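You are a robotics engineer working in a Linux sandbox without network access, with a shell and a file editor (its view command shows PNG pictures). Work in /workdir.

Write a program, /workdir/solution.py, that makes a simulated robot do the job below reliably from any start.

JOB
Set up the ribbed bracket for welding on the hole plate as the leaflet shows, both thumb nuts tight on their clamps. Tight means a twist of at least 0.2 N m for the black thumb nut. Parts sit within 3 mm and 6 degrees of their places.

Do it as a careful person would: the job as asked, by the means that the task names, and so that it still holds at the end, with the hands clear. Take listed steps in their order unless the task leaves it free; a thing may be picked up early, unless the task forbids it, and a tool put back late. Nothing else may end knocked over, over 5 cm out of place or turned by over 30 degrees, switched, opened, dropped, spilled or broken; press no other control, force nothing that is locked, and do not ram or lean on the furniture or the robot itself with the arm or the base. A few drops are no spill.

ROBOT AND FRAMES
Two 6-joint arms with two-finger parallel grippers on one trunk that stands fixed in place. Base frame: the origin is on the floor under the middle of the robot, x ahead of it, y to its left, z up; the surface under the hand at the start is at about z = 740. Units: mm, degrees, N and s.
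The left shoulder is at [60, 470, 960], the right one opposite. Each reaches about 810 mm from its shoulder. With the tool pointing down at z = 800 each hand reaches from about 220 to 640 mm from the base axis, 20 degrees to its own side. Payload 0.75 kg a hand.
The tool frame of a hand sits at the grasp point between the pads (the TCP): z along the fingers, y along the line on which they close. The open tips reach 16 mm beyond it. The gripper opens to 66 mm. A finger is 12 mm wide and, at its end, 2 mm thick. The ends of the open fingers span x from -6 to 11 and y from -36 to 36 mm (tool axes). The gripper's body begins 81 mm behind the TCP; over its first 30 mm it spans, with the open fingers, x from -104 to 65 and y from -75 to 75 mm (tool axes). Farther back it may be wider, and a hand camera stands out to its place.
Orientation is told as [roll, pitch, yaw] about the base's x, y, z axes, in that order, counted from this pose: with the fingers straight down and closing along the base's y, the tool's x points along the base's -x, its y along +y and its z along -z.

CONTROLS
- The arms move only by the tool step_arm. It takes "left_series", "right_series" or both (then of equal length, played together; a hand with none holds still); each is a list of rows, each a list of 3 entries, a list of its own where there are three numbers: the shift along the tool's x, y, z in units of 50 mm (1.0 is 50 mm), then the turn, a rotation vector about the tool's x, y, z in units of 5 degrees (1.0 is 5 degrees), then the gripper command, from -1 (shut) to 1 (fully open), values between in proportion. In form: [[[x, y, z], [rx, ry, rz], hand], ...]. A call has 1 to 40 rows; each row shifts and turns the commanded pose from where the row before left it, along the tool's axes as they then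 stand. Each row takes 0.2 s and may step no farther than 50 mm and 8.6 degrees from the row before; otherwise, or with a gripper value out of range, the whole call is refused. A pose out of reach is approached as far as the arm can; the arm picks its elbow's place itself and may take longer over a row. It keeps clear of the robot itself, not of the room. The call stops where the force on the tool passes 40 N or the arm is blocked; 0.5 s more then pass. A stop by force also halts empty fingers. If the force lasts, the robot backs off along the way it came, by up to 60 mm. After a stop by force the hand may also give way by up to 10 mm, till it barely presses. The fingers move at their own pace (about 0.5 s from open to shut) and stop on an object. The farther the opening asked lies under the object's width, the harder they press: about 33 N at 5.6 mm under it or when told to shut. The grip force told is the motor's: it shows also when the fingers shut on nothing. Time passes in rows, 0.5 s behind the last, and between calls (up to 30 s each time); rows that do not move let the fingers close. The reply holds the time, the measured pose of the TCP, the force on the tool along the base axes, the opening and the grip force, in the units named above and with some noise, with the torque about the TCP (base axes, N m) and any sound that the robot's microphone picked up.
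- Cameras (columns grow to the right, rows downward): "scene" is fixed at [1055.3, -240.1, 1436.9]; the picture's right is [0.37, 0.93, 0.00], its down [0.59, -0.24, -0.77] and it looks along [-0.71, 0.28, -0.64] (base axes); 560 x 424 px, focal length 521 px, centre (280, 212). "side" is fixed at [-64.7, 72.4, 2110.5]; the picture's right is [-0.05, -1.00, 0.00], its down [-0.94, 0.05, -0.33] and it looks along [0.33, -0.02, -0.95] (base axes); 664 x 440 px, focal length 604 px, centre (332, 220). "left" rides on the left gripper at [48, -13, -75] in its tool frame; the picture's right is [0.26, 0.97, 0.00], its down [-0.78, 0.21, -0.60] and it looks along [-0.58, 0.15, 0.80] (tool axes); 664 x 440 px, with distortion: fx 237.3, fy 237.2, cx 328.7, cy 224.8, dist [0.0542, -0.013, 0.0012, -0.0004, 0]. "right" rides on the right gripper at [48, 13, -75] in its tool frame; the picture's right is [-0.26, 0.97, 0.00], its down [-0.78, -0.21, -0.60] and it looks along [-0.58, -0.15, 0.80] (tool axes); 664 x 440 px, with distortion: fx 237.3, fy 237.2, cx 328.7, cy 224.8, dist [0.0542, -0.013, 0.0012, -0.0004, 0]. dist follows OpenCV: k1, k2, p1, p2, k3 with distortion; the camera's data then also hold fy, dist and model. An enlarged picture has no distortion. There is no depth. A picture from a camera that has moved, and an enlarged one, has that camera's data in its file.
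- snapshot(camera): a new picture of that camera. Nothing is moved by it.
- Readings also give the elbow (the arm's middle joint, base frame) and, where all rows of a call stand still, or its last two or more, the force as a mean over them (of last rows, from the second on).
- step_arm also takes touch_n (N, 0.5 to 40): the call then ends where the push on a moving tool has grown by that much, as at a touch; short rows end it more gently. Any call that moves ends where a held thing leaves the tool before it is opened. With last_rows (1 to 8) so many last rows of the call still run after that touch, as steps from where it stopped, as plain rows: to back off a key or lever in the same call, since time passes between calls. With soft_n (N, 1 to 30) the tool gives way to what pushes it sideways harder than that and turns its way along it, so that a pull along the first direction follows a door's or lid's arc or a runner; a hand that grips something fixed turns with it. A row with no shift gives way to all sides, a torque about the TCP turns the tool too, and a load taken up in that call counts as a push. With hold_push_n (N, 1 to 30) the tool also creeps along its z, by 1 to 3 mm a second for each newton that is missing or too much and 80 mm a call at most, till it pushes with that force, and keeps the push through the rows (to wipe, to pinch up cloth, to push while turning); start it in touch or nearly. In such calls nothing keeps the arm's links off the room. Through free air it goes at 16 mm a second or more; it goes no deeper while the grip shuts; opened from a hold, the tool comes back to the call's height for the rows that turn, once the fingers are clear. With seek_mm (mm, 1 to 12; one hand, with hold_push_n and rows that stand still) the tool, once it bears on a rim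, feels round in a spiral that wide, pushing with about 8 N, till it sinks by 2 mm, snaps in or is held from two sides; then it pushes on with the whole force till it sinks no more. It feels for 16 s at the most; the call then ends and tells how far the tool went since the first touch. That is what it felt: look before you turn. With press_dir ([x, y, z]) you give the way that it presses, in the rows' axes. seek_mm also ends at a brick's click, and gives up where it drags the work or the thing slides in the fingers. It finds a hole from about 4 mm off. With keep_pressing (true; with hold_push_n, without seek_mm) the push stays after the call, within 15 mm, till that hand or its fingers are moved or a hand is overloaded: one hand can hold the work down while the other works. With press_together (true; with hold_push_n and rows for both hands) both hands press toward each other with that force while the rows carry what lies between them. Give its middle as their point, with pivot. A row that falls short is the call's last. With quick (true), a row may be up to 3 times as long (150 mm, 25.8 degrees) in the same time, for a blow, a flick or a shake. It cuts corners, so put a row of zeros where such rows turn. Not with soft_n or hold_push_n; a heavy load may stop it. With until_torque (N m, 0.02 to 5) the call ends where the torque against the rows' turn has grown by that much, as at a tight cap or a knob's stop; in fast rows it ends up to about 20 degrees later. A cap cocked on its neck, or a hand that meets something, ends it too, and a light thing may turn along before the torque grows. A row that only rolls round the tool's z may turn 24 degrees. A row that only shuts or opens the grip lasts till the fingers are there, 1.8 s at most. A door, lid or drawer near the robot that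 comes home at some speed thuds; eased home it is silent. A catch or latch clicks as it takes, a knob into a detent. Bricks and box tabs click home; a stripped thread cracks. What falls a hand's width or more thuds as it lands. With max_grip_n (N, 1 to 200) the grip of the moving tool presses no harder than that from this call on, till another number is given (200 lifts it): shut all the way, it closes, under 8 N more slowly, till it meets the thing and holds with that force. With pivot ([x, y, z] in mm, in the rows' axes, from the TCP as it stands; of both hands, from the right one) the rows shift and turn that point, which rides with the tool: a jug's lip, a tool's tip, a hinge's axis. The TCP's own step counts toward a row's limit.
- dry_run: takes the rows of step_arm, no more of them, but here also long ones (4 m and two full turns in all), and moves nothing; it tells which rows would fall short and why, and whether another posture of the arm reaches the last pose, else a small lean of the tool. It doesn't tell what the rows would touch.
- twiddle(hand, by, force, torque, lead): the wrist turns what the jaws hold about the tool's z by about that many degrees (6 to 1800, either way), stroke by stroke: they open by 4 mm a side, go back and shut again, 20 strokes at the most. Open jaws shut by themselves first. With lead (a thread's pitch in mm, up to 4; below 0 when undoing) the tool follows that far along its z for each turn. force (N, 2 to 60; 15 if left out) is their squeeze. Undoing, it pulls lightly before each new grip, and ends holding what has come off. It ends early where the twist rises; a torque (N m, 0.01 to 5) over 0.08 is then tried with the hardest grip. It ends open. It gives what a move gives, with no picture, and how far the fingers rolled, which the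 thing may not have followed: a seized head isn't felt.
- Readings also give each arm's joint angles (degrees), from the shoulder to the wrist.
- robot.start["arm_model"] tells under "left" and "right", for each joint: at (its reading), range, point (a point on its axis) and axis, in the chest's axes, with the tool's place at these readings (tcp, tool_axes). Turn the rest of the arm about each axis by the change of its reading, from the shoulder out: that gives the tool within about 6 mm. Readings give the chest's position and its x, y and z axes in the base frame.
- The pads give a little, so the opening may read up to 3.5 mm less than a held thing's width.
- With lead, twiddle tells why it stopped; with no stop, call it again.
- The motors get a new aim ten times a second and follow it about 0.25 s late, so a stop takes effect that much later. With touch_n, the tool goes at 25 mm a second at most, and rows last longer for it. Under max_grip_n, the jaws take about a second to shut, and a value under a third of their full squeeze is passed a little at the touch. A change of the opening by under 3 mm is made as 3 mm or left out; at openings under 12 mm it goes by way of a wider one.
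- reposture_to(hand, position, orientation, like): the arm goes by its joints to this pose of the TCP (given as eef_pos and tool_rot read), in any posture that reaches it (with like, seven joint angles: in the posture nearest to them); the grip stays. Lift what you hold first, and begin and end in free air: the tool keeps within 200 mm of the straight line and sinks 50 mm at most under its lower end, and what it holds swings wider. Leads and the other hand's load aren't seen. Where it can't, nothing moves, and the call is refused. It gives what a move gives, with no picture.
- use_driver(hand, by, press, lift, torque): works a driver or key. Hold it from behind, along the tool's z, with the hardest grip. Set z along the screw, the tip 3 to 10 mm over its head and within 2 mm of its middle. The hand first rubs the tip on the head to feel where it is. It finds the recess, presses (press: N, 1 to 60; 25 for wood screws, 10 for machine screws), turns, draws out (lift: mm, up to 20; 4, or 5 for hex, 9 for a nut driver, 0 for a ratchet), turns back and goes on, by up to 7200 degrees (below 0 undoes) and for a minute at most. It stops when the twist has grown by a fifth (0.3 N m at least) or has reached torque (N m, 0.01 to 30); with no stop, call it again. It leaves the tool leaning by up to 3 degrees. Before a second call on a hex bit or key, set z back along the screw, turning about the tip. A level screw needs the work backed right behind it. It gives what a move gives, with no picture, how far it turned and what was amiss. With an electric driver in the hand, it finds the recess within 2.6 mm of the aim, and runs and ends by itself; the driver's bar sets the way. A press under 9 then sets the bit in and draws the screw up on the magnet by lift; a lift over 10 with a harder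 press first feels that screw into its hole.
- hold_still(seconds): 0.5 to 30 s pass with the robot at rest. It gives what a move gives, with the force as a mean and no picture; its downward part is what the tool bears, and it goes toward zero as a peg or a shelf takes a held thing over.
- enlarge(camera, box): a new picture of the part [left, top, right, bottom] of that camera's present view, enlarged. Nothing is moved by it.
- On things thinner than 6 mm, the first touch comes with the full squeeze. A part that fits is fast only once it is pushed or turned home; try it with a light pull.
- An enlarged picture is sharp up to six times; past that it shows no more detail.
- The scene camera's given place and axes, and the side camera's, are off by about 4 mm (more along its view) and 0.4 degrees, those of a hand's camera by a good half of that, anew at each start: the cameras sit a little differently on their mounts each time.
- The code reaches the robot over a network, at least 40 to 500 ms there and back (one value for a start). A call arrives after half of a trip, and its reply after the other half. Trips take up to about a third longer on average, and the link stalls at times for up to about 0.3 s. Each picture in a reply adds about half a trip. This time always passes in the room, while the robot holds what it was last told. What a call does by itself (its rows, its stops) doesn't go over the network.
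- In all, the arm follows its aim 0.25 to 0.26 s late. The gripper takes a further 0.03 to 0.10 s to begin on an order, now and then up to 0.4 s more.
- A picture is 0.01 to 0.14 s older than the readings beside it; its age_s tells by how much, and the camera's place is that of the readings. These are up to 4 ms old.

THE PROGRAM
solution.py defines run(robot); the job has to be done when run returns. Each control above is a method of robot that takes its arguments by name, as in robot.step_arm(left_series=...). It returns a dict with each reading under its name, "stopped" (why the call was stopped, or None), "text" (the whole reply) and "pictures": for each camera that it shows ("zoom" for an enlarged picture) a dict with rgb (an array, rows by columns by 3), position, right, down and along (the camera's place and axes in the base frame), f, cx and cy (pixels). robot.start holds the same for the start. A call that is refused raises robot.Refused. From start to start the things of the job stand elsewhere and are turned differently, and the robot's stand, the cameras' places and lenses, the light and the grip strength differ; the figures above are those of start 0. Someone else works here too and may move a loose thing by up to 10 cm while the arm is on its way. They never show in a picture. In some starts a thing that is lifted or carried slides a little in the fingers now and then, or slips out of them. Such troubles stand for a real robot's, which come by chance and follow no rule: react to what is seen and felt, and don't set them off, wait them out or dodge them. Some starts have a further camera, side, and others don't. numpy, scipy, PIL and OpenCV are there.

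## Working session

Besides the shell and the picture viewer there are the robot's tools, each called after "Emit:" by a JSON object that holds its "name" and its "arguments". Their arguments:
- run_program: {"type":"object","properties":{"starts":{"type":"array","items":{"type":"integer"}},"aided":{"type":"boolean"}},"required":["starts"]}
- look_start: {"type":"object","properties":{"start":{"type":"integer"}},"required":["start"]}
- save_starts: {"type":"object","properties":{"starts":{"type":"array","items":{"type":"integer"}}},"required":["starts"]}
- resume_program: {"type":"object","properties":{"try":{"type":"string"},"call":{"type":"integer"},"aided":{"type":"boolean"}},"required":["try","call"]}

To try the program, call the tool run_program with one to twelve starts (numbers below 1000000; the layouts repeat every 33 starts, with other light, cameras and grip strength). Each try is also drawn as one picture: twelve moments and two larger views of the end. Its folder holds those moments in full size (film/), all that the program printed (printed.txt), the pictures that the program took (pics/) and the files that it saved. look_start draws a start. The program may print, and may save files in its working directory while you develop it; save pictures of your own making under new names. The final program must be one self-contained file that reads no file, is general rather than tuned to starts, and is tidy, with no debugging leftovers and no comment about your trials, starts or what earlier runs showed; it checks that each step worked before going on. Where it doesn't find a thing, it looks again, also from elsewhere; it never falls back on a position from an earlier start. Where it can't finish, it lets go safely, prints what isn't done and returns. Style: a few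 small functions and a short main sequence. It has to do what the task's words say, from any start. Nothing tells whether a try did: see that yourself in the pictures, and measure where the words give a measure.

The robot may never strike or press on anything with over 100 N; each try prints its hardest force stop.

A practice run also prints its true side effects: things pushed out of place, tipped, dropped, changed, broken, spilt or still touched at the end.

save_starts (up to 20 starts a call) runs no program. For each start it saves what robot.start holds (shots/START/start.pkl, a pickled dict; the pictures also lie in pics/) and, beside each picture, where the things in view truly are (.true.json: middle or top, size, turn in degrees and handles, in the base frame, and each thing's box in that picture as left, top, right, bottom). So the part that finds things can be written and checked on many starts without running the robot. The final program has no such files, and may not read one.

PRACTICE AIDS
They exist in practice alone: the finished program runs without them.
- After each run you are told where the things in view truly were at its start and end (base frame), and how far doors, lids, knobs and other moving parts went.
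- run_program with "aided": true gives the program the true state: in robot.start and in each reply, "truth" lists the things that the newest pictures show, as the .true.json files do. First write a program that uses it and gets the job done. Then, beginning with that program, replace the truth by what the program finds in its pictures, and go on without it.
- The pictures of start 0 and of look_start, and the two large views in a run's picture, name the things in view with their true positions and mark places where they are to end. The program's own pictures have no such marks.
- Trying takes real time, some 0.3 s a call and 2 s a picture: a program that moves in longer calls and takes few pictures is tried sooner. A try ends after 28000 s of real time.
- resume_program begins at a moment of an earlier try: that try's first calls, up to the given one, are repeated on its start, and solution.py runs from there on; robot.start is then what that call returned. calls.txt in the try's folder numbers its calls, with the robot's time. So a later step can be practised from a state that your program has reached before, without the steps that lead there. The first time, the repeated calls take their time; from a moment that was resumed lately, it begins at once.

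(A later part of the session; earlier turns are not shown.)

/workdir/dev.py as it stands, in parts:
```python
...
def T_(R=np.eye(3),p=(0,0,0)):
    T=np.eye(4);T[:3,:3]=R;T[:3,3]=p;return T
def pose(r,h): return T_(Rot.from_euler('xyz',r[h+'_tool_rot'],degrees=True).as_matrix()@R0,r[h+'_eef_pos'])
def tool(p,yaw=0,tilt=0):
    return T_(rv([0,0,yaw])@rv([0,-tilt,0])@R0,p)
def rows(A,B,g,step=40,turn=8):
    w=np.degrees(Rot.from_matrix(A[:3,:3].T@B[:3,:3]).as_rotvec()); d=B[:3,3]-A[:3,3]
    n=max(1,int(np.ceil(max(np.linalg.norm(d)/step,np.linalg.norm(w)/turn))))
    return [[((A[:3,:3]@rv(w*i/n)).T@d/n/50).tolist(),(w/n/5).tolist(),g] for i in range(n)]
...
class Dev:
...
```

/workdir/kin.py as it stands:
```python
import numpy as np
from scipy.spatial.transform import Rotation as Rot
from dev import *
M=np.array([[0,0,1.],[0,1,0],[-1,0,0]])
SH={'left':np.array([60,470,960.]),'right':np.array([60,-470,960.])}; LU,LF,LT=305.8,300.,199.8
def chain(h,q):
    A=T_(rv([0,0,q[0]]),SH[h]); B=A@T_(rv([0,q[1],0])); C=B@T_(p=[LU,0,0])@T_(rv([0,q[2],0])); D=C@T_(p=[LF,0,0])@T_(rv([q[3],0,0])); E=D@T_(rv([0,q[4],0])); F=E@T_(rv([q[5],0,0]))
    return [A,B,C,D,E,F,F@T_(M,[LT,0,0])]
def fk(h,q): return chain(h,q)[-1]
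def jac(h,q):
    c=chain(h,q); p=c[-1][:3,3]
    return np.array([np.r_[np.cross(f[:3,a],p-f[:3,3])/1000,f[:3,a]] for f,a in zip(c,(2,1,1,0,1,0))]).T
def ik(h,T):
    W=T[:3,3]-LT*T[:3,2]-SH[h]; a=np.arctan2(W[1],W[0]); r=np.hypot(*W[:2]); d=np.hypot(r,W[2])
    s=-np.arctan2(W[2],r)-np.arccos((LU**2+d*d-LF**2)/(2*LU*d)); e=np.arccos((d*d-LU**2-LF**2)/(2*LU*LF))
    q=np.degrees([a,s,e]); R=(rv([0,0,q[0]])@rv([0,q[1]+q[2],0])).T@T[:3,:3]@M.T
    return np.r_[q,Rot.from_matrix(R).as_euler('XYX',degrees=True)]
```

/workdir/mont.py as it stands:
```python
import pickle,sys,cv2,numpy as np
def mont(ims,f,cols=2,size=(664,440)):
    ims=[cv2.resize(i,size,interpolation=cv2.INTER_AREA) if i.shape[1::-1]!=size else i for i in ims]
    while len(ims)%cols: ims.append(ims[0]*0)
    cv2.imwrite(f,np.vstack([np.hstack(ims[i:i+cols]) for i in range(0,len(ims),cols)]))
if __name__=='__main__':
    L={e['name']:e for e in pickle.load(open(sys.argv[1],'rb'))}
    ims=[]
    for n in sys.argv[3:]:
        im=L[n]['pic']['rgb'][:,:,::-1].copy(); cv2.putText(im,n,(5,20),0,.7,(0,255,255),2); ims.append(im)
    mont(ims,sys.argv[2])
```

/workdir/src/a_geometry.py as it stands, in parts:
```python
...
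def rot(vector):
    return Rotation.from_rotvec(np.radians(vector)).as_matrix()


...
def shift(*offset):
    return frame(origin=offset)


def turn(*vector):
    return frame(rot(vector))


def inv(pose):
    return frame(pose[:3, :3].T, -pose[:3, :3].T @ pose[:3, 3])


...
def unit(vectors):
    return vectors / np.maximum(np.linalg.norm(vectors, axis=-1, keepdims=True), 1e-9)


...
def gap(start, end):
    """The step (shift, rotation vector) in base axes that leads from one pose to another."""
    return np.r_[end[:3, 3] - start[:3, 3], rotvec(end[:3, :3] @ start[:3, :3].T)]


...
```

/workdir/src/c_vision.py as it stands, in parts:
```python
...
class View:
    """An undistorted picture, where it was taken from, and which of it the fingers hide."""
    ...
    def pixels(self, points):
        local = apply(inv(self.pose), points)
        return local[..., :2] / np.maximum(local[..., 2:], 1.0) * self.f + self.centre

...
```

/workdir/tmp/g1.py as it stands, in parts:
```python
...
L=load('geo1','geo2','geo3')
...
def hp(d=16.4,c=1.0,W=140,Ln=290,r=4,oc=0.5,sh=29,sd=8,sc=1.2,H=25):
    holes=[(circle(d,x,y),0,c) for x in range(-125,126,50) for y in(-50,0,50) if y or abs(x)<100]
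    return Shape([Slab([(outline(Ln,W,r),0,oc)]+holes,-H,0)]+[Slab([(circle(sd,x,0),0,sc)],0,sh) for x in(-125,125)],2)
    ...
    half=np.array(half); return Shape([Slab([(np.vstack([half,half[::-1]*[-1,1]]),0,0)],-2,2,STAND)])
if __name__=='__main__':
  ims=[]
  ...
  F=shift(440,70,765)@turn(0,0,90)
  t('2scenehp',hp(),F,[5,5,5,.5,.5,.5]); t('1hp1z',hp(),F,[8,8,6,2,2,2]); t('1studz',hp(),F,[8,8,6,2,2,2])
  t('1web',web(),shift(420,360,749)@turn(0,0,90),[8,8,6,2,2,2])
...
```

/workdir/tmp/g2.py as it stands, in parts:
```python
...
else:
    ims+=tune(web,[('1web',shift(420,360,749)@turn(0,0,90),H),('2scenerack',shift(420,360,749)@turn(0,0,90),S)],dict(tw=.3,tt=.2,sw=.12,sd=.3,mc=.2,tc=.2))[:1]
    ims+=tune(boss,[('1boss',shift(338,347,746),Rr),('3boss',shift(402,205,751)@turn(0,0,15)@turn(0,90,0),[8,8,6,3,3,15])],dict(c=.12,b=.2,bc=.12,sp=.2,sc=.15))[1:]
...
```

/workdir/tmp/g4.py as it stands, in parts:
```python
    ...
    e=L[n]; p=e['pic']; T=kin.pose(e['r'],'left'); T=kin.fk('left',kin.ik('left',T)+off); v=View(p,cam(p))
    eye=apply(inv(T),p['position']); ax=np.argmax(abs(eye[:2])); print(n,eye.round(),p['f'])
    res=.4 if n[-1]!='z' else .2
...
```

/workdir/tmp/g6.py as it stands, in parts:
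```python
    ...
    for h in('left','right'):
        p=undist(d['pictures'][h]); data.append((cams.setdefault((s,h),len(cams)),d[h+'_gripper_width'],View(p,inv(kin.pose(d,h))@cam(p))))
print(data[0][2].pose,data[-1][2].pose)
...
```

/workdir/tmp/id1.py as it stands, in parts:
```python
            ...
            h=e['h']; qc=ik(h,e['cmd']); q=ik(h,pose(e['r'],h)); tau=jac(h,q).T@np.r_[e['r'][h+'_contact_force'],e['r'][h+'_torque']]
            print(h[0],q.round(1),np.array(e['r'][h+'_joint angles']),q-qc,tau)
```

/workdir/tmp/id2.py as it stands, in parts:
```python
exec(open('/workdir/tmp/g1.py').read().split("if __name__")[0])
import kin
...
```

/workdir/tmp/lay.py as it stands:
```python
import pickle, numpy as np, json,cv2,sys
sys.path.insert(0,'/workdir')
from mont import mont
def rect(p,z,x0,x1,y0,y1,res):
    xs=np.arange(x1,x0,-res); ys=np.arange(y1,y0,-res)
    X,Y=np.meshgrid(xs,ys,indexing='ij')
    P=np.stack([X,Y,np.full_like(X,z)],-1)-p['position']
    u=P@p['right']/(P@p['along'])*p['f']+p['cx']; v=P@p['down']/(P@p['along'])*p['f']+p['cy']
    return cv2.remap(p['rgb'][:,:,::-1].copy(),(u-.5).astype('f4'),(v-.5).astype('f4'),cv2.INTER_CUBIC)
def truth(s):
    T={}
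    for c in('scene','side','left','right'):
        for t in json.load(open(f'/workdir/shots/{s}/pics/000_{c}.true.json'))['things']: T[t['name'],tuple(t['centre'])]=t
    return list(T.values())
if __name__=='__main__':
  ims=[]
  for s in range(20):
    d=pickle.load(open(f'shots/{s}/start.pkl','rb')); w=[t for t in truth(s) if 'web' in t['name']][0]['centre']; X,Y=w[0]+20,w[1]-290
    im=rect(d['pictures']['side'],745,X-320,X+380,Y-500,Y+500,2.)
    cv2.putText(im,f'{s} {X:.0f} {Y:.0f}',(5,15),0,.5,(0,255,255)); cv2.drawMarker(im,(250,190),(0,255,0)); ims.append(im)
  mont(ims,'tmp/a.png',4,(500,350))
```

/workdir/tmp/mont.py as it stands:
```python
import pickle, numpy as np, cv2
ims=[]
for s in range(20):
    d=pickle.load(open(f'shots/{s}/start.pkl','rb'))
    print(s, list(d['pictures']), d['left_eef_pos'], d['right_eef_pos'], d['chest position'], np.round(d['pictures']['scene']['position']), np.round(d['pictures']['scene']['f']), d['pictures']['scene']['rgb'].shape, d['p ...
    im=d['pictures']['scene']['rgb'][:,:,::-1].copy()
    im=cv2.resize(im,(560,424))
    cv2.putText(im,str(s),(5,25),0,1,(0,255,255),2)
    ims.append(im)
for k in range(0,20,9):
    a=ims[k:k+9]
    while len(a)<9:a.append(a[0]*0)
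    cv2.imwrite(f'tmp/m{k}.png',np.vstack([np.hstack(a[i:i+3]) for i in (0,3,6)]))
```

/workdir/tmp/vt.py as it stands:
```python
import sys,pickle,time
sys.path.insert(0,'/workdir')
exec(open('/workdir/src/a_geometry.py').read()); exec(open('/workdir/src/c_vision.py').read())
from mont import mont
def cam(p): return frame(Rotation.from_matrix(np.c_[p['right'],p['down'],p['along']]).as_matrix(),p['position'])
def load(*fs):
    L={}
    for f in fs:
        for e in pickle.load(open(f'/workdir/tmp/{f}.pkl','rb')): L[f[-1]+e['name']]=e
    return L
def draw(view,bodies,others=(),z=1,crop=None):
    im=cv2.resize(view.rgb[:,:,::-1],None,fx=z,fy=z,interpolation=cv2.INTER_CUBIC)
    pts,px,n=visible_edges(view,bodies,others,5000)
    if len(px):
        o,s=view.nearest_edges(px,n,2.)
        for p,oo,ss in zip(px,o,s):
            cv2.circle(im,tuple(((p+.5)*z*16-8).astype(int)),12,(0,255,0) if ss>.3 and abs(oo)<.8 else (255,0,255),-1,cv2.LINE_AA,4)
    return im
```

View /workdir/tmp/a.png

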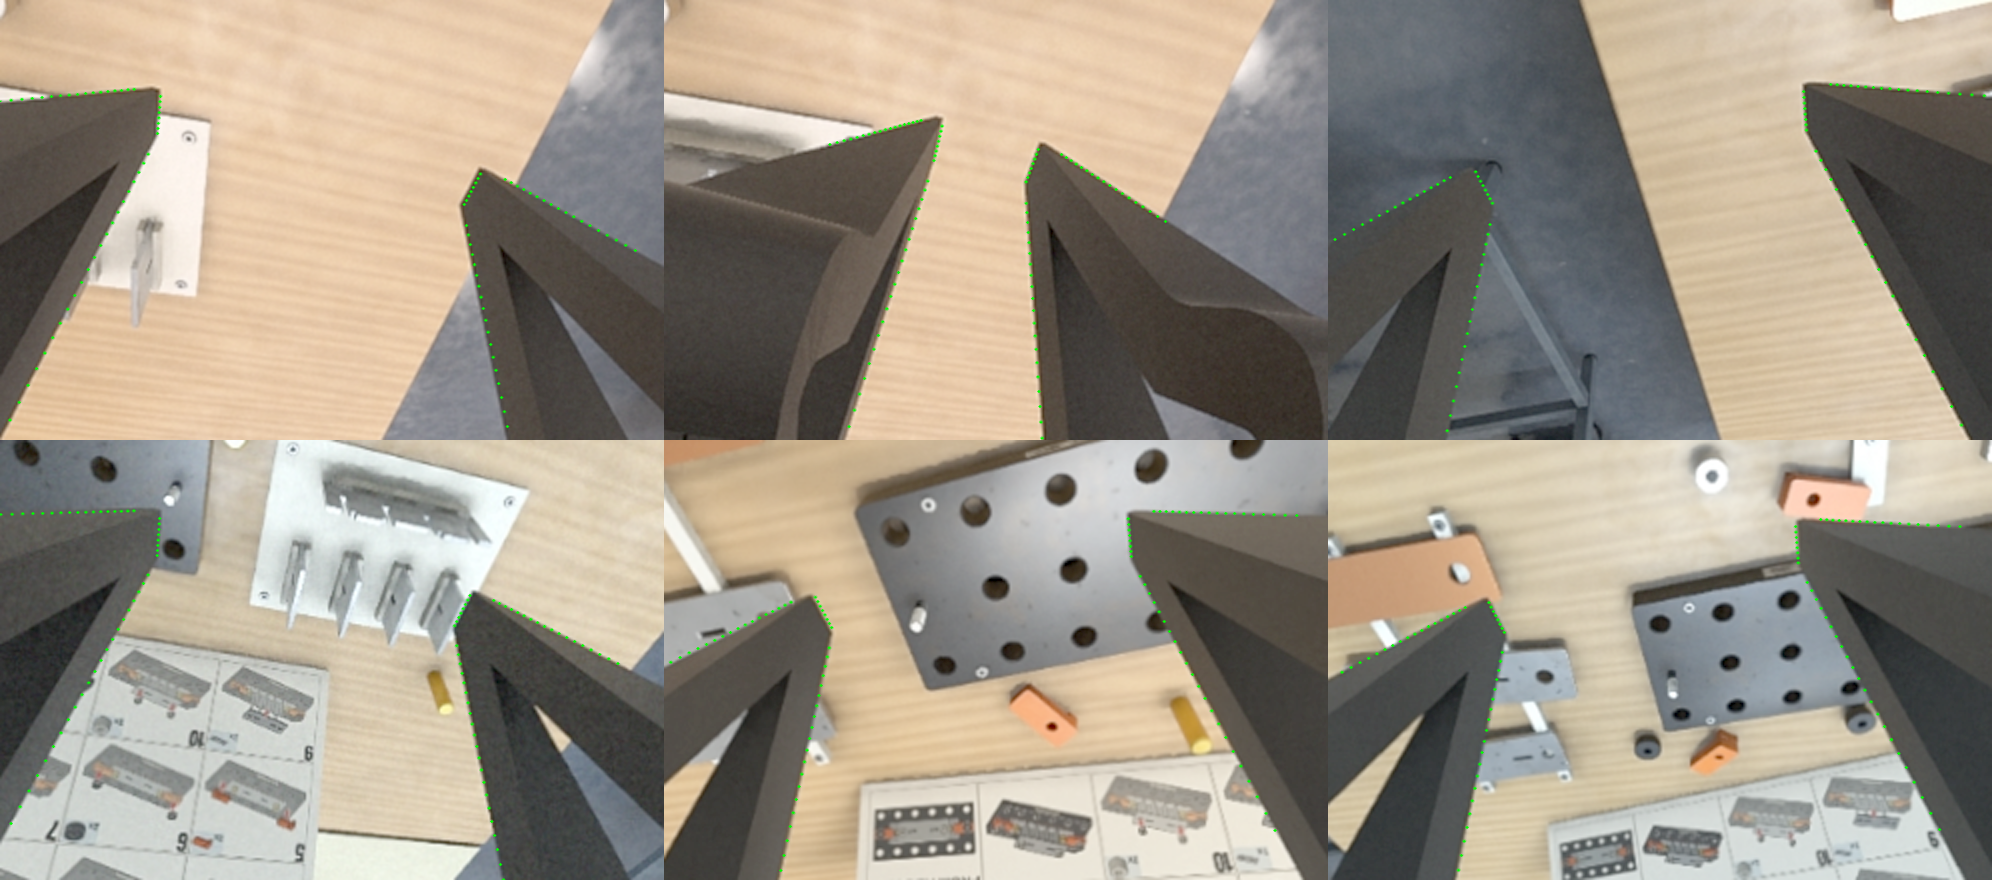

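```bash
cd /workdir; cat > tmp/g7.py <<'E'
exec(open('/workdir/tmp/g1.py').read().split("if __name__")[0])
np.set_printoptions(suppress=True,linewidth=200,precision=2)
import kin
for n in ('1hp1','1hp1z','1studz'):
    e=L[n]; p=e['pic']; print(n,p['f'],p['cx'],p['cy'],(inv(kin.pose(e['r'],'left'))@cam(p))[:3].ravel())
HP=hp(16.3,1.05,r=5,oc=0,sh=28.6,sc=1.1); F=shift(440,70,765)@turn(0,0,90)
def corr(p):
    v=View(p,cam(p)); f=fit(v,[(HP,F)],p['position'],np.diag([4,4,5,.4,.4,.4])); print(f.score); return inv(f.motion)
d=pickle.load(open('shots/0/start.pkl','rb'))
cs={'side':corr(L['2sidehp']['pic']),'scene':corr(L['2scenehp']['pic'])}
def rect(p,c,z,x0,x1,y0,y1,res,g=20):
    v=View(p,shift(-440,-70,-765)@cs[c]@cam(p)); X,Y=np.meshgrid(np.arange(x1,x0,-res),np.arange(y1,y0,-res),indexing='ij')
    im=cv2.remap(v.rgb[:,:,::-1].copy(),v.pixels(np.stack([X,Y,X*0+z],-1)).astype('f4'),None,cv2.INTER_CUBIC)
    for x in range(x1//g*g,x0,-g): r=int((x1-x)/res); cv2.line(im,(0,r),(30,r),(0,200,0)); cv2.putText(im,str(x),(30,r+4),0,.35,(0,0,255))
    for y in range(y1//g*g,y0,-g): r=int((y1-y)/res); cv2.line(im,(r,0),(r,30),(0,200,0)); cv2.putText(im,str(y),(r-10,40),0,.35,(0,0,255))
    return im
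ims=[rect(L['2siderack']['pic'],'side',-20,-80,140,140,440,.4),rect(L['2scenerack']['pic'],'scene',-20,-80,140,140,440,.4),
 rect(d['pictures']['side'],'side',-17,-260,-40,-10,350,.5),rect(d['pictures']['scene'],'scene',-17,-260,-40,-10,350,.5)]
mont(ims,'tmp/a.png',2,(750,550))
E
python tmp/g7.py
```

```text
1hp1 245.8 327.9 225.4 [  0.26  -0.77  -0.58  47.27   0.97   0.21   0.15 -13.71   0.    -0.6    0.8  -74.03]
1hp1z 485.2 331.1 446.4 [  0.26  -0.77  -0.58  47.18   0.97   0.21   0.15 -13.71   0.    -0.6    0.8  -73.99]
1studz 717.6 330.9 442.9 [  0.26  -0.78  -0.58  48.86   0.97   0.21   0.15 -13.91   0.    -0.6    0.8  -74.23]
0.6604832231687151
0.6767790639777956
```

View /workdir/tmp/a.png

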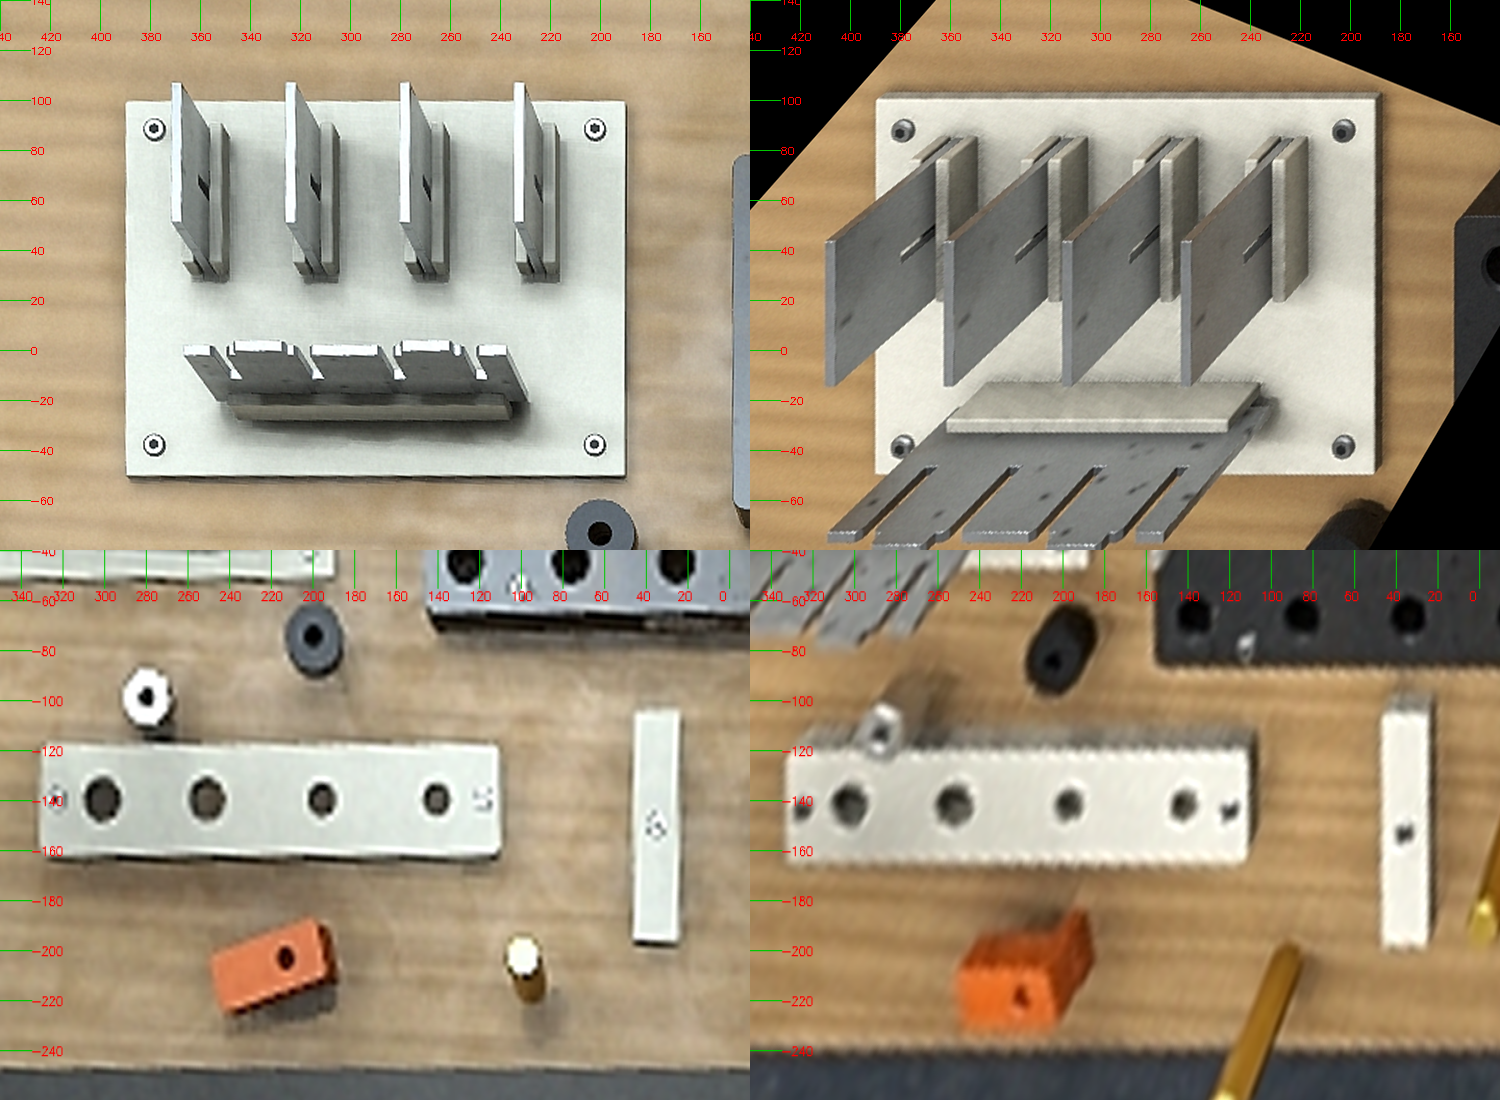

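```bash
cd /workdir; cat > tmp/g8.py <<'E'
exec(open('/workdir/tmp/vt.py').read())
np.set_printoptions(suppress=True,linewidth=200,precision=2)
import kin
out=pickle.load(open('tmp/idres.pkl','rb'))
for fn in ('1055','778'):
  for h in('left','right'):
    m=np.array([gap(np.eye(4),inv(kin.pose(r['r'],h))@r['C']) for r in out[fn] if r['h']==h]); print(fn,h,m.mean(0),m.std(0)); 
print(m[:12,:3].T)
for h in('left','right'):
    m=[]
    for s in [*range(20),*range(33,53)]:
        d=pickle.load(open(f'shots/{s}/start.pkl','rb')); m.append(gap(np.eye(4),inv(kin.pose(d,h))@cam(d['pictures'][h])))
    m=np.array(m); print(h,m.mean(0),m.std(0),m[:6,:3].ravel())
    print(rot(m.mean(0)[3:]).T.round(4).tolist())
from lay import truth
def ray(p,u,v): return unit(np.array(p['right'])*(u-p['cx'])/p['f']+np.array(p['down'])*(v-p['cy'])/p['f']+p['along'])
d=pickle.load(open('shots/0/start.pkl','rb')); a,b=d['pictures']['side'],d['pictures']['scene']
def tri(ua,ub):
    r,s=ray(a,*ua),ray(b,*ub); t=np.linalg.lstsq(np.c_[r,-s],b['position']-a['position'],rcond=None)[0]; return (a['position']+t[0]*r+b['position']+t[1]*s)/2-[440,70,765],np.linalg.norm(a['position']+t[0]*r-b['position']-t[1]*s)
def onz(p,u,z): r=ray(p,*u); return p['position']+r*(z-p['position'][2])/r[2]-[440,70,765]
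print('topL',tri((226,18),(507,291)),'topR',tri((409,24),(243,345)),'bl',onz(a,(236,134),740),'br',onz(a,(405,141),740))
E
PYTHONPATH=tmp python tmp/g8.py
```

```text
Traceback (most recent call last):
  File "/workdir/tmp/g8.py", line 1, in <module>
    exec(open('/workdir/tmp/vt.py').read())
    ~~~~^^^^^^^^^^^^^^^^^^^^^^^^^^^^^^^^^^^
  File "<string>", line 3, in <module>
  File "<string>", line 3, in <module>
ModuleNotFoundError: No module named 'cv2'
```

```bash
cd /workdir; python tmp/g8.py
```

```text
1055 left [ 47.47 -13.57 -74.54 -31.16 -24.05  72.42] [0.41 0.25 0.24 0.06 0.08 0.07]
1055 right [ 47.96  13.   -74.95 -25.67 -33.36 100.79] [0.55 0.29 0.86 0.08 0.1  0.13]
778 left [ 47.75 -13.94 -74.38 -31.18 -24.04  72.44] [0.49 0.25 0.32 0.07 0.07 0.08]
778 right [ 47.98  13.17 -74.55 -25.68 -33.44 100.79] [0.31 0.29 0.2  0.12 0.09 0.11]
[[ 47.43  47.94  48.33  48.05  47.64  48.06  47.96  48.5   48.29  47.96  48.1   47.49]
 [ 12.71  13.24  13.4   12.86  13.24  13.42  12.95  13.01  13.11  13.11  13.85  13.15]
 [-74.4  -74.67 -74.75 -74.4  -74.64 -74.87 -74.75 -74.27 -74.6  -74.63 -74.39 -74.23]]
left [ 47.6  -12.39 -74.44 -31.16 -23.98  72.41] [0.85 0.82 0.13 0.08 0.06 0.07] [ 48.22 -13.59 -74.81  48.04 -11.41 -74.6   46.5  -13.38 -74.54  46.63 -11.97 -74.45  48.09 -11.24 -74.33  48.53 -11.54 -74.55]
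[[0.2564, 0.9666, 0.0002], [-0.7756, 0.2058, -0.5967], [-0.5768, 0.1529, 0.8025]]
right [ 47.64  12.68 -74.58 -25.68 -33.38 100.77] [0.36 0.32 0.2  0.07 0.07 0.07] [ 48.09  12.99 -74.79  47.7   13.35 -74.66  47.58  12.45 -75.13  47.54  12.43 -74.58  47.47  13.06 -74.14  47.71  13.11 -74.49]
[[-0.2557, 0.9668, 0.0003], [-0.7758, -0.205, -0.5968], [-0.5769, -0.1528, 0.8024]]
topL (array([339.15, 150.38, 211.22]), np.float64(104.6960050076773)) topR (array([ 315.28, -217.79,  242.58]), np.float64(23.073224420558713)) bl [210.11 209.01 -25.  ] br [ 169.19 -215.13  -25.  ]
```

```bash
cd /workdir; cat > solution.py <<'E'
import sys; sys.path.insert(0,'/workdir')
from kin import *
def run(robot):
    d=Dev(robot); rng=np.random.default_rng(2); rec=[]; H=('left','right')
    tag=int(robot.start['left_eef_pos'][0])
    for h in H:
        B=pose(d.r,h); d.r=robot.reposture_to(hand=h,position=B[:3,3].tolist(),orientation=d.r[h+'_tool_rot'],like=d.r[h+'_joint angles']); d.cmd[h]=B
    def play(qs):
        kw={}
        for h in H:
            rs=[]
            for q in qs[h]:
                B=fk(h,q); r=rows(d.cmd[h],B,1,50,8.6); assert len(r)==1; rs+=r; d.cmd[h]=B
            kw[h+'_series']=rs
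        d.r=robot.step_arm(**kw)
        if d.r['stopped']: print(d.r['stopped'])
    def note(t): rec.append(dict(tag=t,cmd=dict(d.cmd),r={k:v for k,v in d.r.items() if k!='pictures'}))
    for i in range(9):
        qt={}
        for h,s in zip(H,(1,-1)):
            while True:
                az=rng.uniform(0,40)*-s; r=rng.uniform(300,620); p=SH[h]+[r*np.cos(np.radians(az)),r*np.sin(np.radians(az)),rng.uniform(-70,-20)]
                with np.errstate(invalid='ignore'): q=ik(h,tool(p,az+rng.uniform(-50,50),rng.uniform(0,40)))
                if np.isfinite(q).all() and q[4]>20 and q[2]>30 and q[1]<-14 and abs(q[3])<90 and p[0]<560 and s*p[1]>150: break
            qt[h]=q
        q0={h:ik(h,d.cmd[h]) for h in H}; n=max(6,int(max(abs(qt[h]-q0[h]).max() for h in H)/3)); n=min(n,40)
        play({h:[q0[h]+(qt[h]-3-q0[h])*k/n for k in range(1,n+1)] for h in H})
        for sg in (1,-1):
            play({h:[qt[h]-sg*3*(1-k/4) for k in range(1,5)]+[qt[h]] for h in H}); note(sg)
            if sg>0: play({h:[qt[h]+1.5,qt[h]+3] for h in H})
    pickle.dump(rec,open(f'/workdir/tmp/band_{tag}.pkl','wb'))
E
```

```text
(no output)
```

Emit:
{"name": "run_program", "arguments": {"starts": [0,1,14], "aided": true}}

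```text
start 0: the program crashed; ended at 13 s after 6 calls; force stops 0; side effects: none; picture: runs/012_start0/film.png
truly, at the start (base frame, mm): copper backing plate middle [326.0, -276.0, 752.0], turned -93.0 degrees; bracket foot plate middle [429.0, -237.0, 752.0], turned -91.0 degrees; bracket top plate middle [527.0, -256.0, 753.0], turned -91.0 degrees; bracket web middle [420.0, 360.0, 775.0], turned -90.0 degrees; bracket rib middle [498.0, 426.0, 770.0], turned 0.0 degrees; bracket rib middle [498.0, 382.0, 770.0], turned 0.0 degrees; bracket rib middle [498.0, 338.0, 770.0], turned 0.0 degrees; bracket rib middle [498.0, 294.0, 770.0], turned 0.0 degrees; locating pin middle [228.0, 166.0, 766.0], turned -54.0 degrees; weld boss middle [338.0, 347.0, 750.0], turned -36.0 degrees; strap clamp middle [233.0, 288.0, 747.0], turned -76.0 degrees; locating pin middle [301.0, 48.0, 766.0], turned 130.0 degrees; weld boss middle [558.0, 50.0, 750.0], turned 126.0 degrees; strap clamp middle [270.0, 5.0, 747.0], turned 172.0 degrees; black thumb nut middle [363.0, 268.0, 748.0], turned -171.0 degrees; black thumb nut middle [298.0, -61.0, 748.0], turned -66.0 degrees
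truly, at the end (base frame, mm): copper backing plate middle [326.0, -276.0, 752.0], turned -93.0 degrees; bracket foot plate middle [429.0, -237.0, 752.0], turned -91.0 degrees; bracket top plate middle [527.0, -256.0, 753.0], turned -91.0 degrees; bracket web middle [420.0, 360.0, 775.0], turned -90.0 degrees; bracket rib middle [498.0, 426.0, 770.0], turned 0.0 degrees; bracket rib middle [498.0, 382.0, 770.0], turned 0.0 degrees; bracket rib middle [498.0, 338.0, 770.0], turned 0.0 degrees; bracket rib middle [498.0, 294.0, 770.0], turned 0.0 degrees; locating pin middle [228.0, 166.0, 766.0], turned -54.0 degrees; weld boss middle [338.0, 347.0, 750.0], turned -36.0 degrees; strap clamp middle [233.0, 288.0, 747.0], turned -76.0 degrees; locating pin middle [301.0, 48.0, 766.0], turned 130.0 degrees; weld boss middle [558.0, 50.0, 750.0], turned 126.0 degrees; strap clamp middle [270.0, 5.0, 747.0], turned 172.0 degrees; black thumb nut middle [363.0, 268.0, 748.0], turned -171.0 degrees; black thumb nut middle [298.0, -61.0, 748.0], turned -66.0 degrees
Traceback (most recent call last):
  File "solution.py", line 23, in run
    with np.errstate(invalid='ignore'): q=ik(h,tool(p,az+rng.uniform(-50,50),rng.uniform(0,40)))
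                                          ~~^^^^^^^^^^^^^^^^^^^^^^^^^^^^^^^^^^^^^^^^^^^^^^^^^^^^
  File "/workdir/kin.py", line 17, in ik
    return np.r_[q,Rot.from_matrix(R).as_euler('XYX',degrees=True)]
                   ~~~~~~~~~~~~~~~^^^
  File "scipy/spatial/transform/_rotation.pyx", line 1159, in scipy.spatial.transform._rotation.Rotation.from_matrix
numpy.linalg.LinAlgError: SVD did not converge

start 1: the program crashed; ended at 13 s after 6 calls; force stops 0; side effects: none; picture: runs/012_start1/film.png
truly, at the start (base frame, mm): copper backing plate middle [388.0, -476.0, 752.0], turned -81.0 degrees; bracket foot plate middle [523.0, -470.0, 752.0], turned -92.0 degrees; bracket top plate middle [724.0, -443.0, 743.0], turned -72.0 degrees; bracket web middle [520.0, 160.0, 775.0], turned -90.0 degrees; bracket rib middle [598.0, 226.0, 770.0], turned 0.0 degrees; bracket rib middle [598.0, 182.0, 770.0], turned 0.0 degrees; bracket rib middle [598.0, 138.0, 770.0], turned 0.0 degrees; bracket rib middle [598.0, 94.0, 770.0], turned 0.0 degrees; locating pin middle [310.0, 25.0, 766.0], turned -117.0 degrees; weld boss middle [548.0, 269.0, 750.0], turned 24.0 degrees; strap clamp middle [360.0, -190.0, 747.0], turned 128.0 degrees; locating pin middle [472.0, 66.0, 766.0], turned 62.0 degrees; weld boss middle [471.0, 226.0, 751.0], turned 86.0 degrees; strap clamp middle [322.0, 176.0, 747.0], turned 83.0 degrees; black thumb nut middle [638.0, -38.0, 748.0], turned -174.0 degrees; black thumb nut middle [362.0, -39.0, 748.0], turned -129.0 degrees
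truly, at the end (base frame, mm): copper backing plate middle [388.0, -476.0, 752.0], turned -81.0 degrees; bracket foot plate middle [523.0, -470.0, 752.0], turned -92.0 degrees; bracket top plate middle [724.0, -443.0, 743.0], turned -72.0 degrees; bracket web middle [520.0, 160.0, 775.0], turned -90.0 degrees; bracket rib middle [598.0, 226.0, 770.0], turned 0.0 degrees; bracket rib middle [598.0, 182.0, 770.0], turned 0.0 degrees; bracket rib middle [598.0, 138.0, 770.0], turned 0.0 degrees; bracket rib middle [598.0, 94.0, 770.0], turned 0.0 degrees; locating pin middle [310.0, 25.0, 766.0], turned -117.0 degrees; weld boss middle [548.0, 269.0, 750.0], turned 24.0 degrees; strap clamp middle [360.0, -190.0, 747.0], turned 128.0 degrees; locating pin middle [472.0, 66.0, 766.0], turned 62.0 degrees; weld boss middle [471.0, 226.0, 751.0], turned 86.0 degrees; strap clamp middle [322.0, 176.0, 747.0], turned 83.0 degrees; black thumb nut middle [638.0, -38.0, 748.0], turned -174.0 degrees; black thumb nut middle [362.0, -39.0, 748.0], turned -129.0 degrees
Traceback (most recent call last):
  File "solution.py", line 23, in run
    with np.errstate(invalid='ignore'): q=ik(h,tool(p,az+rng.uniform(-50,50),rng.uniform(0,40)))
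                                          ~~^^^^^^^^^^^^^^^^^^^^^^^^^^^^^^^^^^^^^^^^^^^^^^^^^^^^
  File "/workdir/kin.py", line 17, in ik
    return np.r_[q,Rot.from_matrix(R).as_euler('XYX',degrees=True)]
                   ~~~~~~~~~~~~~~~^^^
  File "scipy/spatial/transform/_rotation.pyx", line 1159, in scipy.spatial.transform._rotation.Rotation.from_matrix
numpy.linalg.LinAlgError: SVD did not converge

start 14: the program crashed; ended at 12 s after 6 calls; force stops 0; side effects: none; picture: runs/012_start14/film.png
truly, at the start (base frame, mm): copper backing plate middle [485.0, -240.0, 752.0], turned -90.0 degrees; bracket foot plate middle [560.0, -238.0, 752.0], turned -91.0 degrees; bracket top plate middle [713.0, -169.0, 751.0], turned -90.0 degrees; bracket web middle [570.0, 360.0, 775.0], turned -90.0 degrees; bracket rib middle [648.0, 426.0, 770.0], turned 0.0 degrees; bracket rib middle [648.0, 382.0, 770.0], turned 0.0 degrees; bracket rib middle [648.0, 338.0, 770.0], turned 0.0 degrees; bracket rib middle [648.0, 294.0, 770.0], turned 0.0 degrees; locating pin middle [452.0, 440.0, 766.0], turned 10.0 degrees; weld boss middle [608.0, 240.0, 750.0], turned -80.0 degrees; strap clamp middle [449.0, -17.0, 747.0], turned 68.0 degrees; locating pin middle [494.0, 115.0, 766.0], turned 151.0 degrees; weld boss middle [651.0, -119.0, 750.0], turned -10.0 degrees; strap clamp middle [376.0, -177.0, 747.0], turned 137.0 degrees; black thumb nut middle [705.0, 256.0, 748.0], turned 68.0 degrees; black thumb nut middle [442.0, -94.0, 748.0], turned 171.0 degrees
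truly, at the end (base frame, mm): copper backing plate middle [485.0, -240.0, 752.0], turned -90.0 degrees; bracket foot plate middle [560.0, -238.0, 752.0], turned -91.0 degrees; bracket top plate middle [713.0, -169.0, 751.0], turned -90.0 degrees; bracket web middle [570.0, 360.0, 775.0], turned -90.0 degrees; bracket rib middle [648.0, 426.0, 770.0], turned 0.0 degrees; bracket rib middle [648.0, 382.0, 770.0], turned 0.0 degrees; bracket rib middle [648.0, 338.0, 770.0], turned 0.0 degrees; bracket rib middle [648.0, 294.0, 770.0], turned 0.0 degrees; locating pin middle [452.0, 440.0, 766.0], turned 10.0 degrees; weld boss middle [608.0, 240.0, 750.0], turned -80.0 degrees; strap clamp middle [449.0, -17.0, 747.0], turned 68.0 degrees; locating pin middle [494.0, 115.0, 766.0], turned 151.0 degrees; weld boss middle [651.0, -119.0, 750.0], turned -10.0 degrees; strap clamp middle [376.0, -177.0, 747.0], turned 137.0 degrees; black thumb nut middle [705.0, 256.0, 748.0], turned 68.0 degrees; black thumb nut middle [442.0, -94.0, 748.0], turned 171.0 degrees
Traceback (most recent call last):
  File "solution.py", line 23, in run
    with np.errstate(invalid='ignore'): q=ik(h,tool(p,az+rng.uniform(-50,50),rng.uniform(0,40)))
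                                          ~~^^^^^^^^^^^^^^^^^^^^^^^^^^^^^^^^^^^^^^^^^^^^^^^^^^^^
  File "/workdir/kin.py", line 17, in ik
    return np.r_[q,Rot.from_matrix(R).as_euler('XYX',degrees=True)]
                   ~~~~~~~~~~~~~~~^^^
  File "scipy/spatial/transform/_rotation.pyx", line 1159, in scipy.spatial.transform._rotation.Rotation.from_matrix
numpy.linalg.LinAlgError: SVD did not converge
```

```bash
cd /workdir; cat > tmp/b1.py <<'E'
import sys,glob; sys.path.insert(0,'/workdir')
from kin import *
np.set_printoptions(suppress=True,linewidth=200,precision=2)
def grav(h,q):
    c=chain(h,q)
    masses=[(c[1]@T_(p=(200,0,0)),.8),(c[2]@T_(p=(170,0,0)),.7),(c[5]@T_(p=(80,0,0)),.8)]
    return np.array([sum(np.cross(m[:3,3]-f[:3,3],[0,0,-9.81*w/1000])@f[:3,a] for m,w in (masses if j<2 else masses[1:] if j<3 else masses[2:])) for j,(f,a) in enumerate(zip(c,(2,1,1,0,1,0)))])
for f in sorted(glob.glob('tmp/band_*.pkl')):
    rec=pickle.load(open(f,'rb'))
    for h in('left','right'):
        qc=np.array([ik(h,e['cmd'][h]) for e in rec]); q=np.array([ik(h,pose(e['r'],h)) for e in rec]); sg=np.array([e['tag'] for e in rec])
        tau=np.array([jac(h,x).T@np.r_[e['r'][h+'_contact_force'],e['r'][h+'_torque']] for x,e in zip(q,rec)]); G=np.array([grav(h,x) for x in q]); E=q-qc
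        band=(E[1::2]-E[::2])/2; mid=(E[1::2]+E[::2])/2; tb=(tau[1::2]-tau[::2])/2
        print(f,h,'band',band.mean(0),band.std(0),'mid',mid.mean(0),mid.std(0),'tauband',tb.mean(0),'taumid',tau.mean(0))
        if 'left'==h: print('  sh: G',G[::2,1],'mid',mid[:,1],'band',band[:,1]); print('  el: G',G[::2,2],'mid',mid[:,2],'band',band[:,2]); print('  wr: G',G[::2,4],'mid',mid[:,4])
E
python tmp/b1.py
```

```text
(no output)
```

```bash
cd /workdir; python - <<'E'
s=open('solution.py').read()
s=s.replace("with np.errstate(invalid='ignore'): q=ik(h,tool(p,az+rng.uniform(-50,50),rng.uniform(0,40)))","B=tool(p,az+rng.uniform(-50,50),rng.uniform(0,40))\n                if np.linalg.norm(B[:3,3]-LT*B[:3,2]-SH[h])>595: continue\n                q=ik(h,B)")
open('solution.py','w').write(s)
import sys; sys.path.insert(0,'tmp')
from lay import truth
from kin import *
for s in range(20):
    o=[]
    for t in truth(s):
        c=np.array(t['centre']); n=t['name']
        yaws=[t['yaw'],t['yaw']+180] if any(k in n for k in('plate','web','rib','clamp')) else range(0,360,10)
        best=min((np.linalg.norm(tool(c,y,tl)[:3,3]-(LT+12)*tool(c,y,tl)[:3,2]-SH[h]),h[0],tl) for h in SH for y in yaws for tl in range(0,41,5))
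        if best[0]>560: o.append((n.split()[-2][:3]+n.split()[-1][:4],c[:2].tolist(),t['yaw'],t['tilt'],int(best[0]),best[1:]))
    print(s,o)
E
```

```text
0 []
1 [('topplat', [724.0, -443.0], -72.0, 0, 643, ('r', 40)), ('thunut', [638.0, -38.0], -174.0, 0, 587, ('r', 40))]
2 [('topplat', [668.0, -338.0], -89.0, 0, 610, ('r', 30)), ('thunut', [645.0, 72.0], -60.0, 0, 574, ('l', 40))]
3 []
4 []
5 []
6 []
7 []
8 [('topplat', [626.0, -258.0], -86.0, 0, 582, ('r', 40))]
9 [('strclam', [565.0, 5.0], 36.0, 11, 560, ('r', 40))]
10 []
11 [('topplat', [623.0, -307.0], -90.0, 0, 565, ('r', 40)), ('strclam', [667.0, -84.0], 137.0, 11, 687, ('l', 40)), ('thunut', [648.0, 61.0], -122.0, 0, 582, ('l', 40))]
12 []
13 [('topplat', [610.0, -183.0], -86.0, 7, 581, ('r', 40)), ('thunut', [656.0, 64.0], -121.0, 0, 587, ('l', 40))]
14 [('topplat', [713.0, -169.0], -90.0, 6, 675, ('r', 40))]
15 [('thunut', [605.0, -3.0], 179.0, 0, 583, ('r', 40))]
16 []
17 []
18 []
19 []
```

Emit:
{"name": "run_program", "arguments": {"starts": [0,14], "aided": true}}

```text
start 0: the program ran to its end; ended at 99 s after 38 calls; force stops 0; side effects: none; picture: runs/013_start0/film.png
truly, at the start (base frame, mm): copper backing plate middle [326.0, -276.0, 752.0], turned -93.0 degrees; bracket foot plate middle [429.0, -237.0, 752.0], turned -91.0 degrees; bracket top plate middle [527.0, -256.0, 753.0], turned -91.0 degrees; bracket web middle [420.0, 360.0, 775.0], turned -90.0 degrees; bracket rib middle [498.0, 426.0, 770.0], turned 0.0 degrees; bracket rib middle [498.0, 382.0, 770.0], turned 0.0 degrees; bracket rib middle [498.0, 338.0, 770.0], turned 0.0 degrees; bracket rib middle [498.0, 294.0, 770.0], turned 0.0 degrees; locating pin middle [228.0, 166.0, 766.0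], turned -54.0 degrees; weld boss middle [338.0, 347.0, 750.0], turned -36.0 degrees; strap clamp middle [233.0, 288.0, 747.0], turned -76.0 degrees; locating pin middle [301.0, 48.0, 766.0], turned 130.0 degrees; weld boss middle [558.0, 50.0, 750.0], turned 126.0 degrees; strap clamp middle [270.0, 5.0, 747.0], turned 172.0 degrees; black thumb nut middle [363.0, 268.0, 748.0], turned -171.0 degrees; black thumb nut middle [298.0, -61.0, 748.0], turned -66.0 degrees
truly, at the end (base frame, mm): copper backing plate middle [326.0, -276.0, 752.0], turned -93.0 degrees; bracket foot plate middle [429.0, -237.0, 752.0], turned -91.0 degrees; bracket top plate middle [527.0, -256.0, 753.0], turned -91.0 degrees; bracket web middle [420.0, 360.0, 775.0], turned -90.0 degrees; bracket rib middle [498.0, 426.0, 770.0], turned 0.0 degrees; bracket rib middle [498.0, 382.0, 770.0], turned 0.0 degrees; bracket rib middle [498.0, 338.0, 770.0], turned 0.0 degrees; bracket rib middle [498.0, 294.0, 770.0], turned 0.0 degrees; locating pin middle [228.0, 166.0, 766.0], turned -54.0 degrees; weld boss middle [338.0, 347.0, 750.0], turned -36.0 degrees; strap clamp middle [233.0, 288.0, 747.0], turned -76.0 degrees; locating pin middle [301.0, 48.0, 766.0], turned 130.0 degrees; weld boss middle [558.0, 50.0, 750.0], turned 126.0 degrees; strap clamp middle [270.0, 5.0, 747.0], turned 172.0 degrees; black thumb nut middle [363.0, 268.0, 748.0], turned -171.0 degrees; black thumb nut middle [298.0, -61.0, 748.0], turned -66.0 degrees

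start 14: the program ran to its end; ended at 97 s after 38 calls; force stops 0; side effects: none; picture: runs/013_start14/film.png
truly, at the start (base frame, mm): copper backing plate middle [485.0, -240.0, 752.0], turned -90.0 degrees; bracket foot plate middle [560.0, -238.0, 752.0], turned -91.0 degrees; bracket top plate middle [713.0, -169.0, 751.0], turned -90.0 degrees; bracket web middle [570.0, 360.0, 775.0], turned -90.0 degrees; bracket rib middle [648.0, 426.0, 770.0], turned 0.0 degrees; bracket rib middle [648.0, 382.0, 770.0], turned 0.0 degrees; bracket rib middle [648.0, 338.0, 770.0], turned 0.0 degrees; bracket rib middle [648.0, 294.0, 770.0], turned 0.0 degrees; locating pin middle [452.0, 440.0, 766.0], turned 10.0 degrees; weld boss middle [608.0, 240.0, 750.0], turned -80.0 degrees; strap clamp middle [449.0, -17.0, 747.0], turned 68.0 degrees; locating pin middle [494.0, 115.0, 766.0], turned 151.0 degrees; weld boss middle [651.0, -119.0, 750.0], turned -10.0 degrees; strap clamp middle [376.0, -177.0, 747.0], turned 137.0 degrees; black thumb nut middle [705.0, 256.0, 748.0], turned 68.0 degrees; black thumb nut middle [442.0, -94.0, 748.0], turned 171.0 degrees
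truly, at the end (base frame, mm): copper backing plate middle [485.0, -240.0, 752.0], turned -90.0 degrees; bracket foot plate middle [560.0, -238.0, 752.0], turned -91.0 degrees; bracket top plate middle [713.0, -169.0, 751.0], turned -90.0 degrees; bracket web middle [570.0, 360.0, 775.0], turned -90.0 degrees; bracket rib middle [648.0, 426.0, 770.0], turned 0.0 degrees; bracket rib middle [648.0, 382.0, 770.0], turned 0.0 degrees; bracket rib middle [648.0, 338.0, 770.0], turned 0.0 degrees; bracket rib middle [648.0, 294.0, 770.0], turned 0.0 degrees; locating pin middle [452.0, 440.0, 766.0], turned 10.0 degrees; weld boss middle [608.0, 240.0, 750.0], turned -80.0 degrees; strap clamp middle [449.0, -17.0, 747.0], turned 68.0 degrees; locating pin middle [494.0, 115.0, 766.0], turned 151.0 degrees; weld boss middle [651.0, -119.0, 750.0], turned -10.0 degrees; strap clamp middle [376.0, -177.0, 747.0], turned 137.0 degrees; black thumb nut middle [705.0, 256.0, 748.0], turned 68.0 degrees; black thumb nut middle [442.0, -94.0, 748.0], turned 171.0 degrees
```

```bash
cd /workdir; python tmp/b1.py
```

```text
tmp/band_288.pkl left band [ 0.08  0.61  0.28  0.22  0.25 -0.02] [0.08 0.11 0.15 0.16 0.11 0.24] mid [-0.12  0.78  0.48  0.13 -0.   -0.21] [0.11 0.14 0.13 0.2  0.23 0.26] tauband [0.07 1.79 1.06 0.16 0.16 0.05] taumid [ 0.02  0.46  0.04  0.01 -0.16  0.  ]
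  sh: G [4.76 3.94 6.47 6.11 5.9  4.88 5.53 5.99 4.12] mid [0.82 0.72 0.84 0.95 0.95 0.55 0.66 0.89 0.6 ] band [0.59 0.46 0.7  0.67 0.52 0.64 0.55 0.84 0.54]
  el: G [3.25 3.13 3.35 3.46 3.39 3.16 3.27 3.24 3.13] mid [0.35 0.49 0.54 0.44 0.21 0.53 0.69 0.55 0.5 ] band [ 0.4   0.36  0.38  0.3   0.39  0.39  0.07 -0.05  0.29]
  wr: G [0.11 0.16 0.03 0.29 0.12 0.01 0.   0.09 0.17] mid [ 0.25 -0.25 -0.06  0.21  0.36  0.05 -0.24 -0.35  0.  ]
tmp/band_288.pkl right band [0.11 0.69 0.27 0.16 0.16 0.06] [0.11 0.1  0.1  0.17 0.11 0.24] mid [ 0.16  0.79  0.41 -0.11  0.05  0.24] [0.19 0.2  0.2  0.17 0.21 0.31] tauband [0.06 1.91 1.2  0.14 0.18 0.08] taumid [-0.04  0.33 -0.19 -0.01 -0.27 -0.01]
tmp/band_404.pkl left band [0.07 0.68 0.4  0.15 0.19 0.02] [0.06 0.14 0.13 0.11 0.09 0.17] mid [-0.07  0.9   0.5  -0.1  -0.09 -0.03] [0.08 0.17 0.15 0.23 0.19 0.27] tauband [0.05 2.06 1.56 0.18 0.39 0.05] taumid [ 0.05  0.44  0.    0.01 -0.19 -0.  ]
  sh: G [4.74 3.95 6.5  6.11 5.89 4.91 5.55 6.   4.12] mid [0.75 0.61 1.2  1.02 1.05 0.77 0.95 0.82 0.93] band [0.71 0.37 0.74 0.82 0.8  0.51 0.7  0.73 0.71]
  el: G [3.25 3.14 3.35 3.47 3.39 3.15 3.28 3.25 3.11] mid [0.45 0.51 0.28 0.46 0.32 0.47 0.62 0.7  0.74] band [0.19 0.51 0.52 0.37 0.41 0.48 0.43 0.51 0.16]
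  wr: G [0.11 0.16 0.03 0.29 0.12 0.01 0.01 0.09 0.16] mid [ 0.09  0.04 -0.06 -0.03  0.18 -0.01 -0.29 -0.32 -0.39]
tmp/band_404.pkl right band [0.16 0.64 0.31 0.14 0.26 0.16] [0.09 0.15 0.09 0.17 0.12 0.15] mid [ 0.08  0.81  0.34 -0.12  0.15  0.12] [0.06 0.28 0.11 0.22 0.1  0.27] tauband [0.05 2.04 1.55 0.1  0.32 0.04] taumid [-0.03  0.4  -0.05 -0.04 -0.15 -0.02]
```

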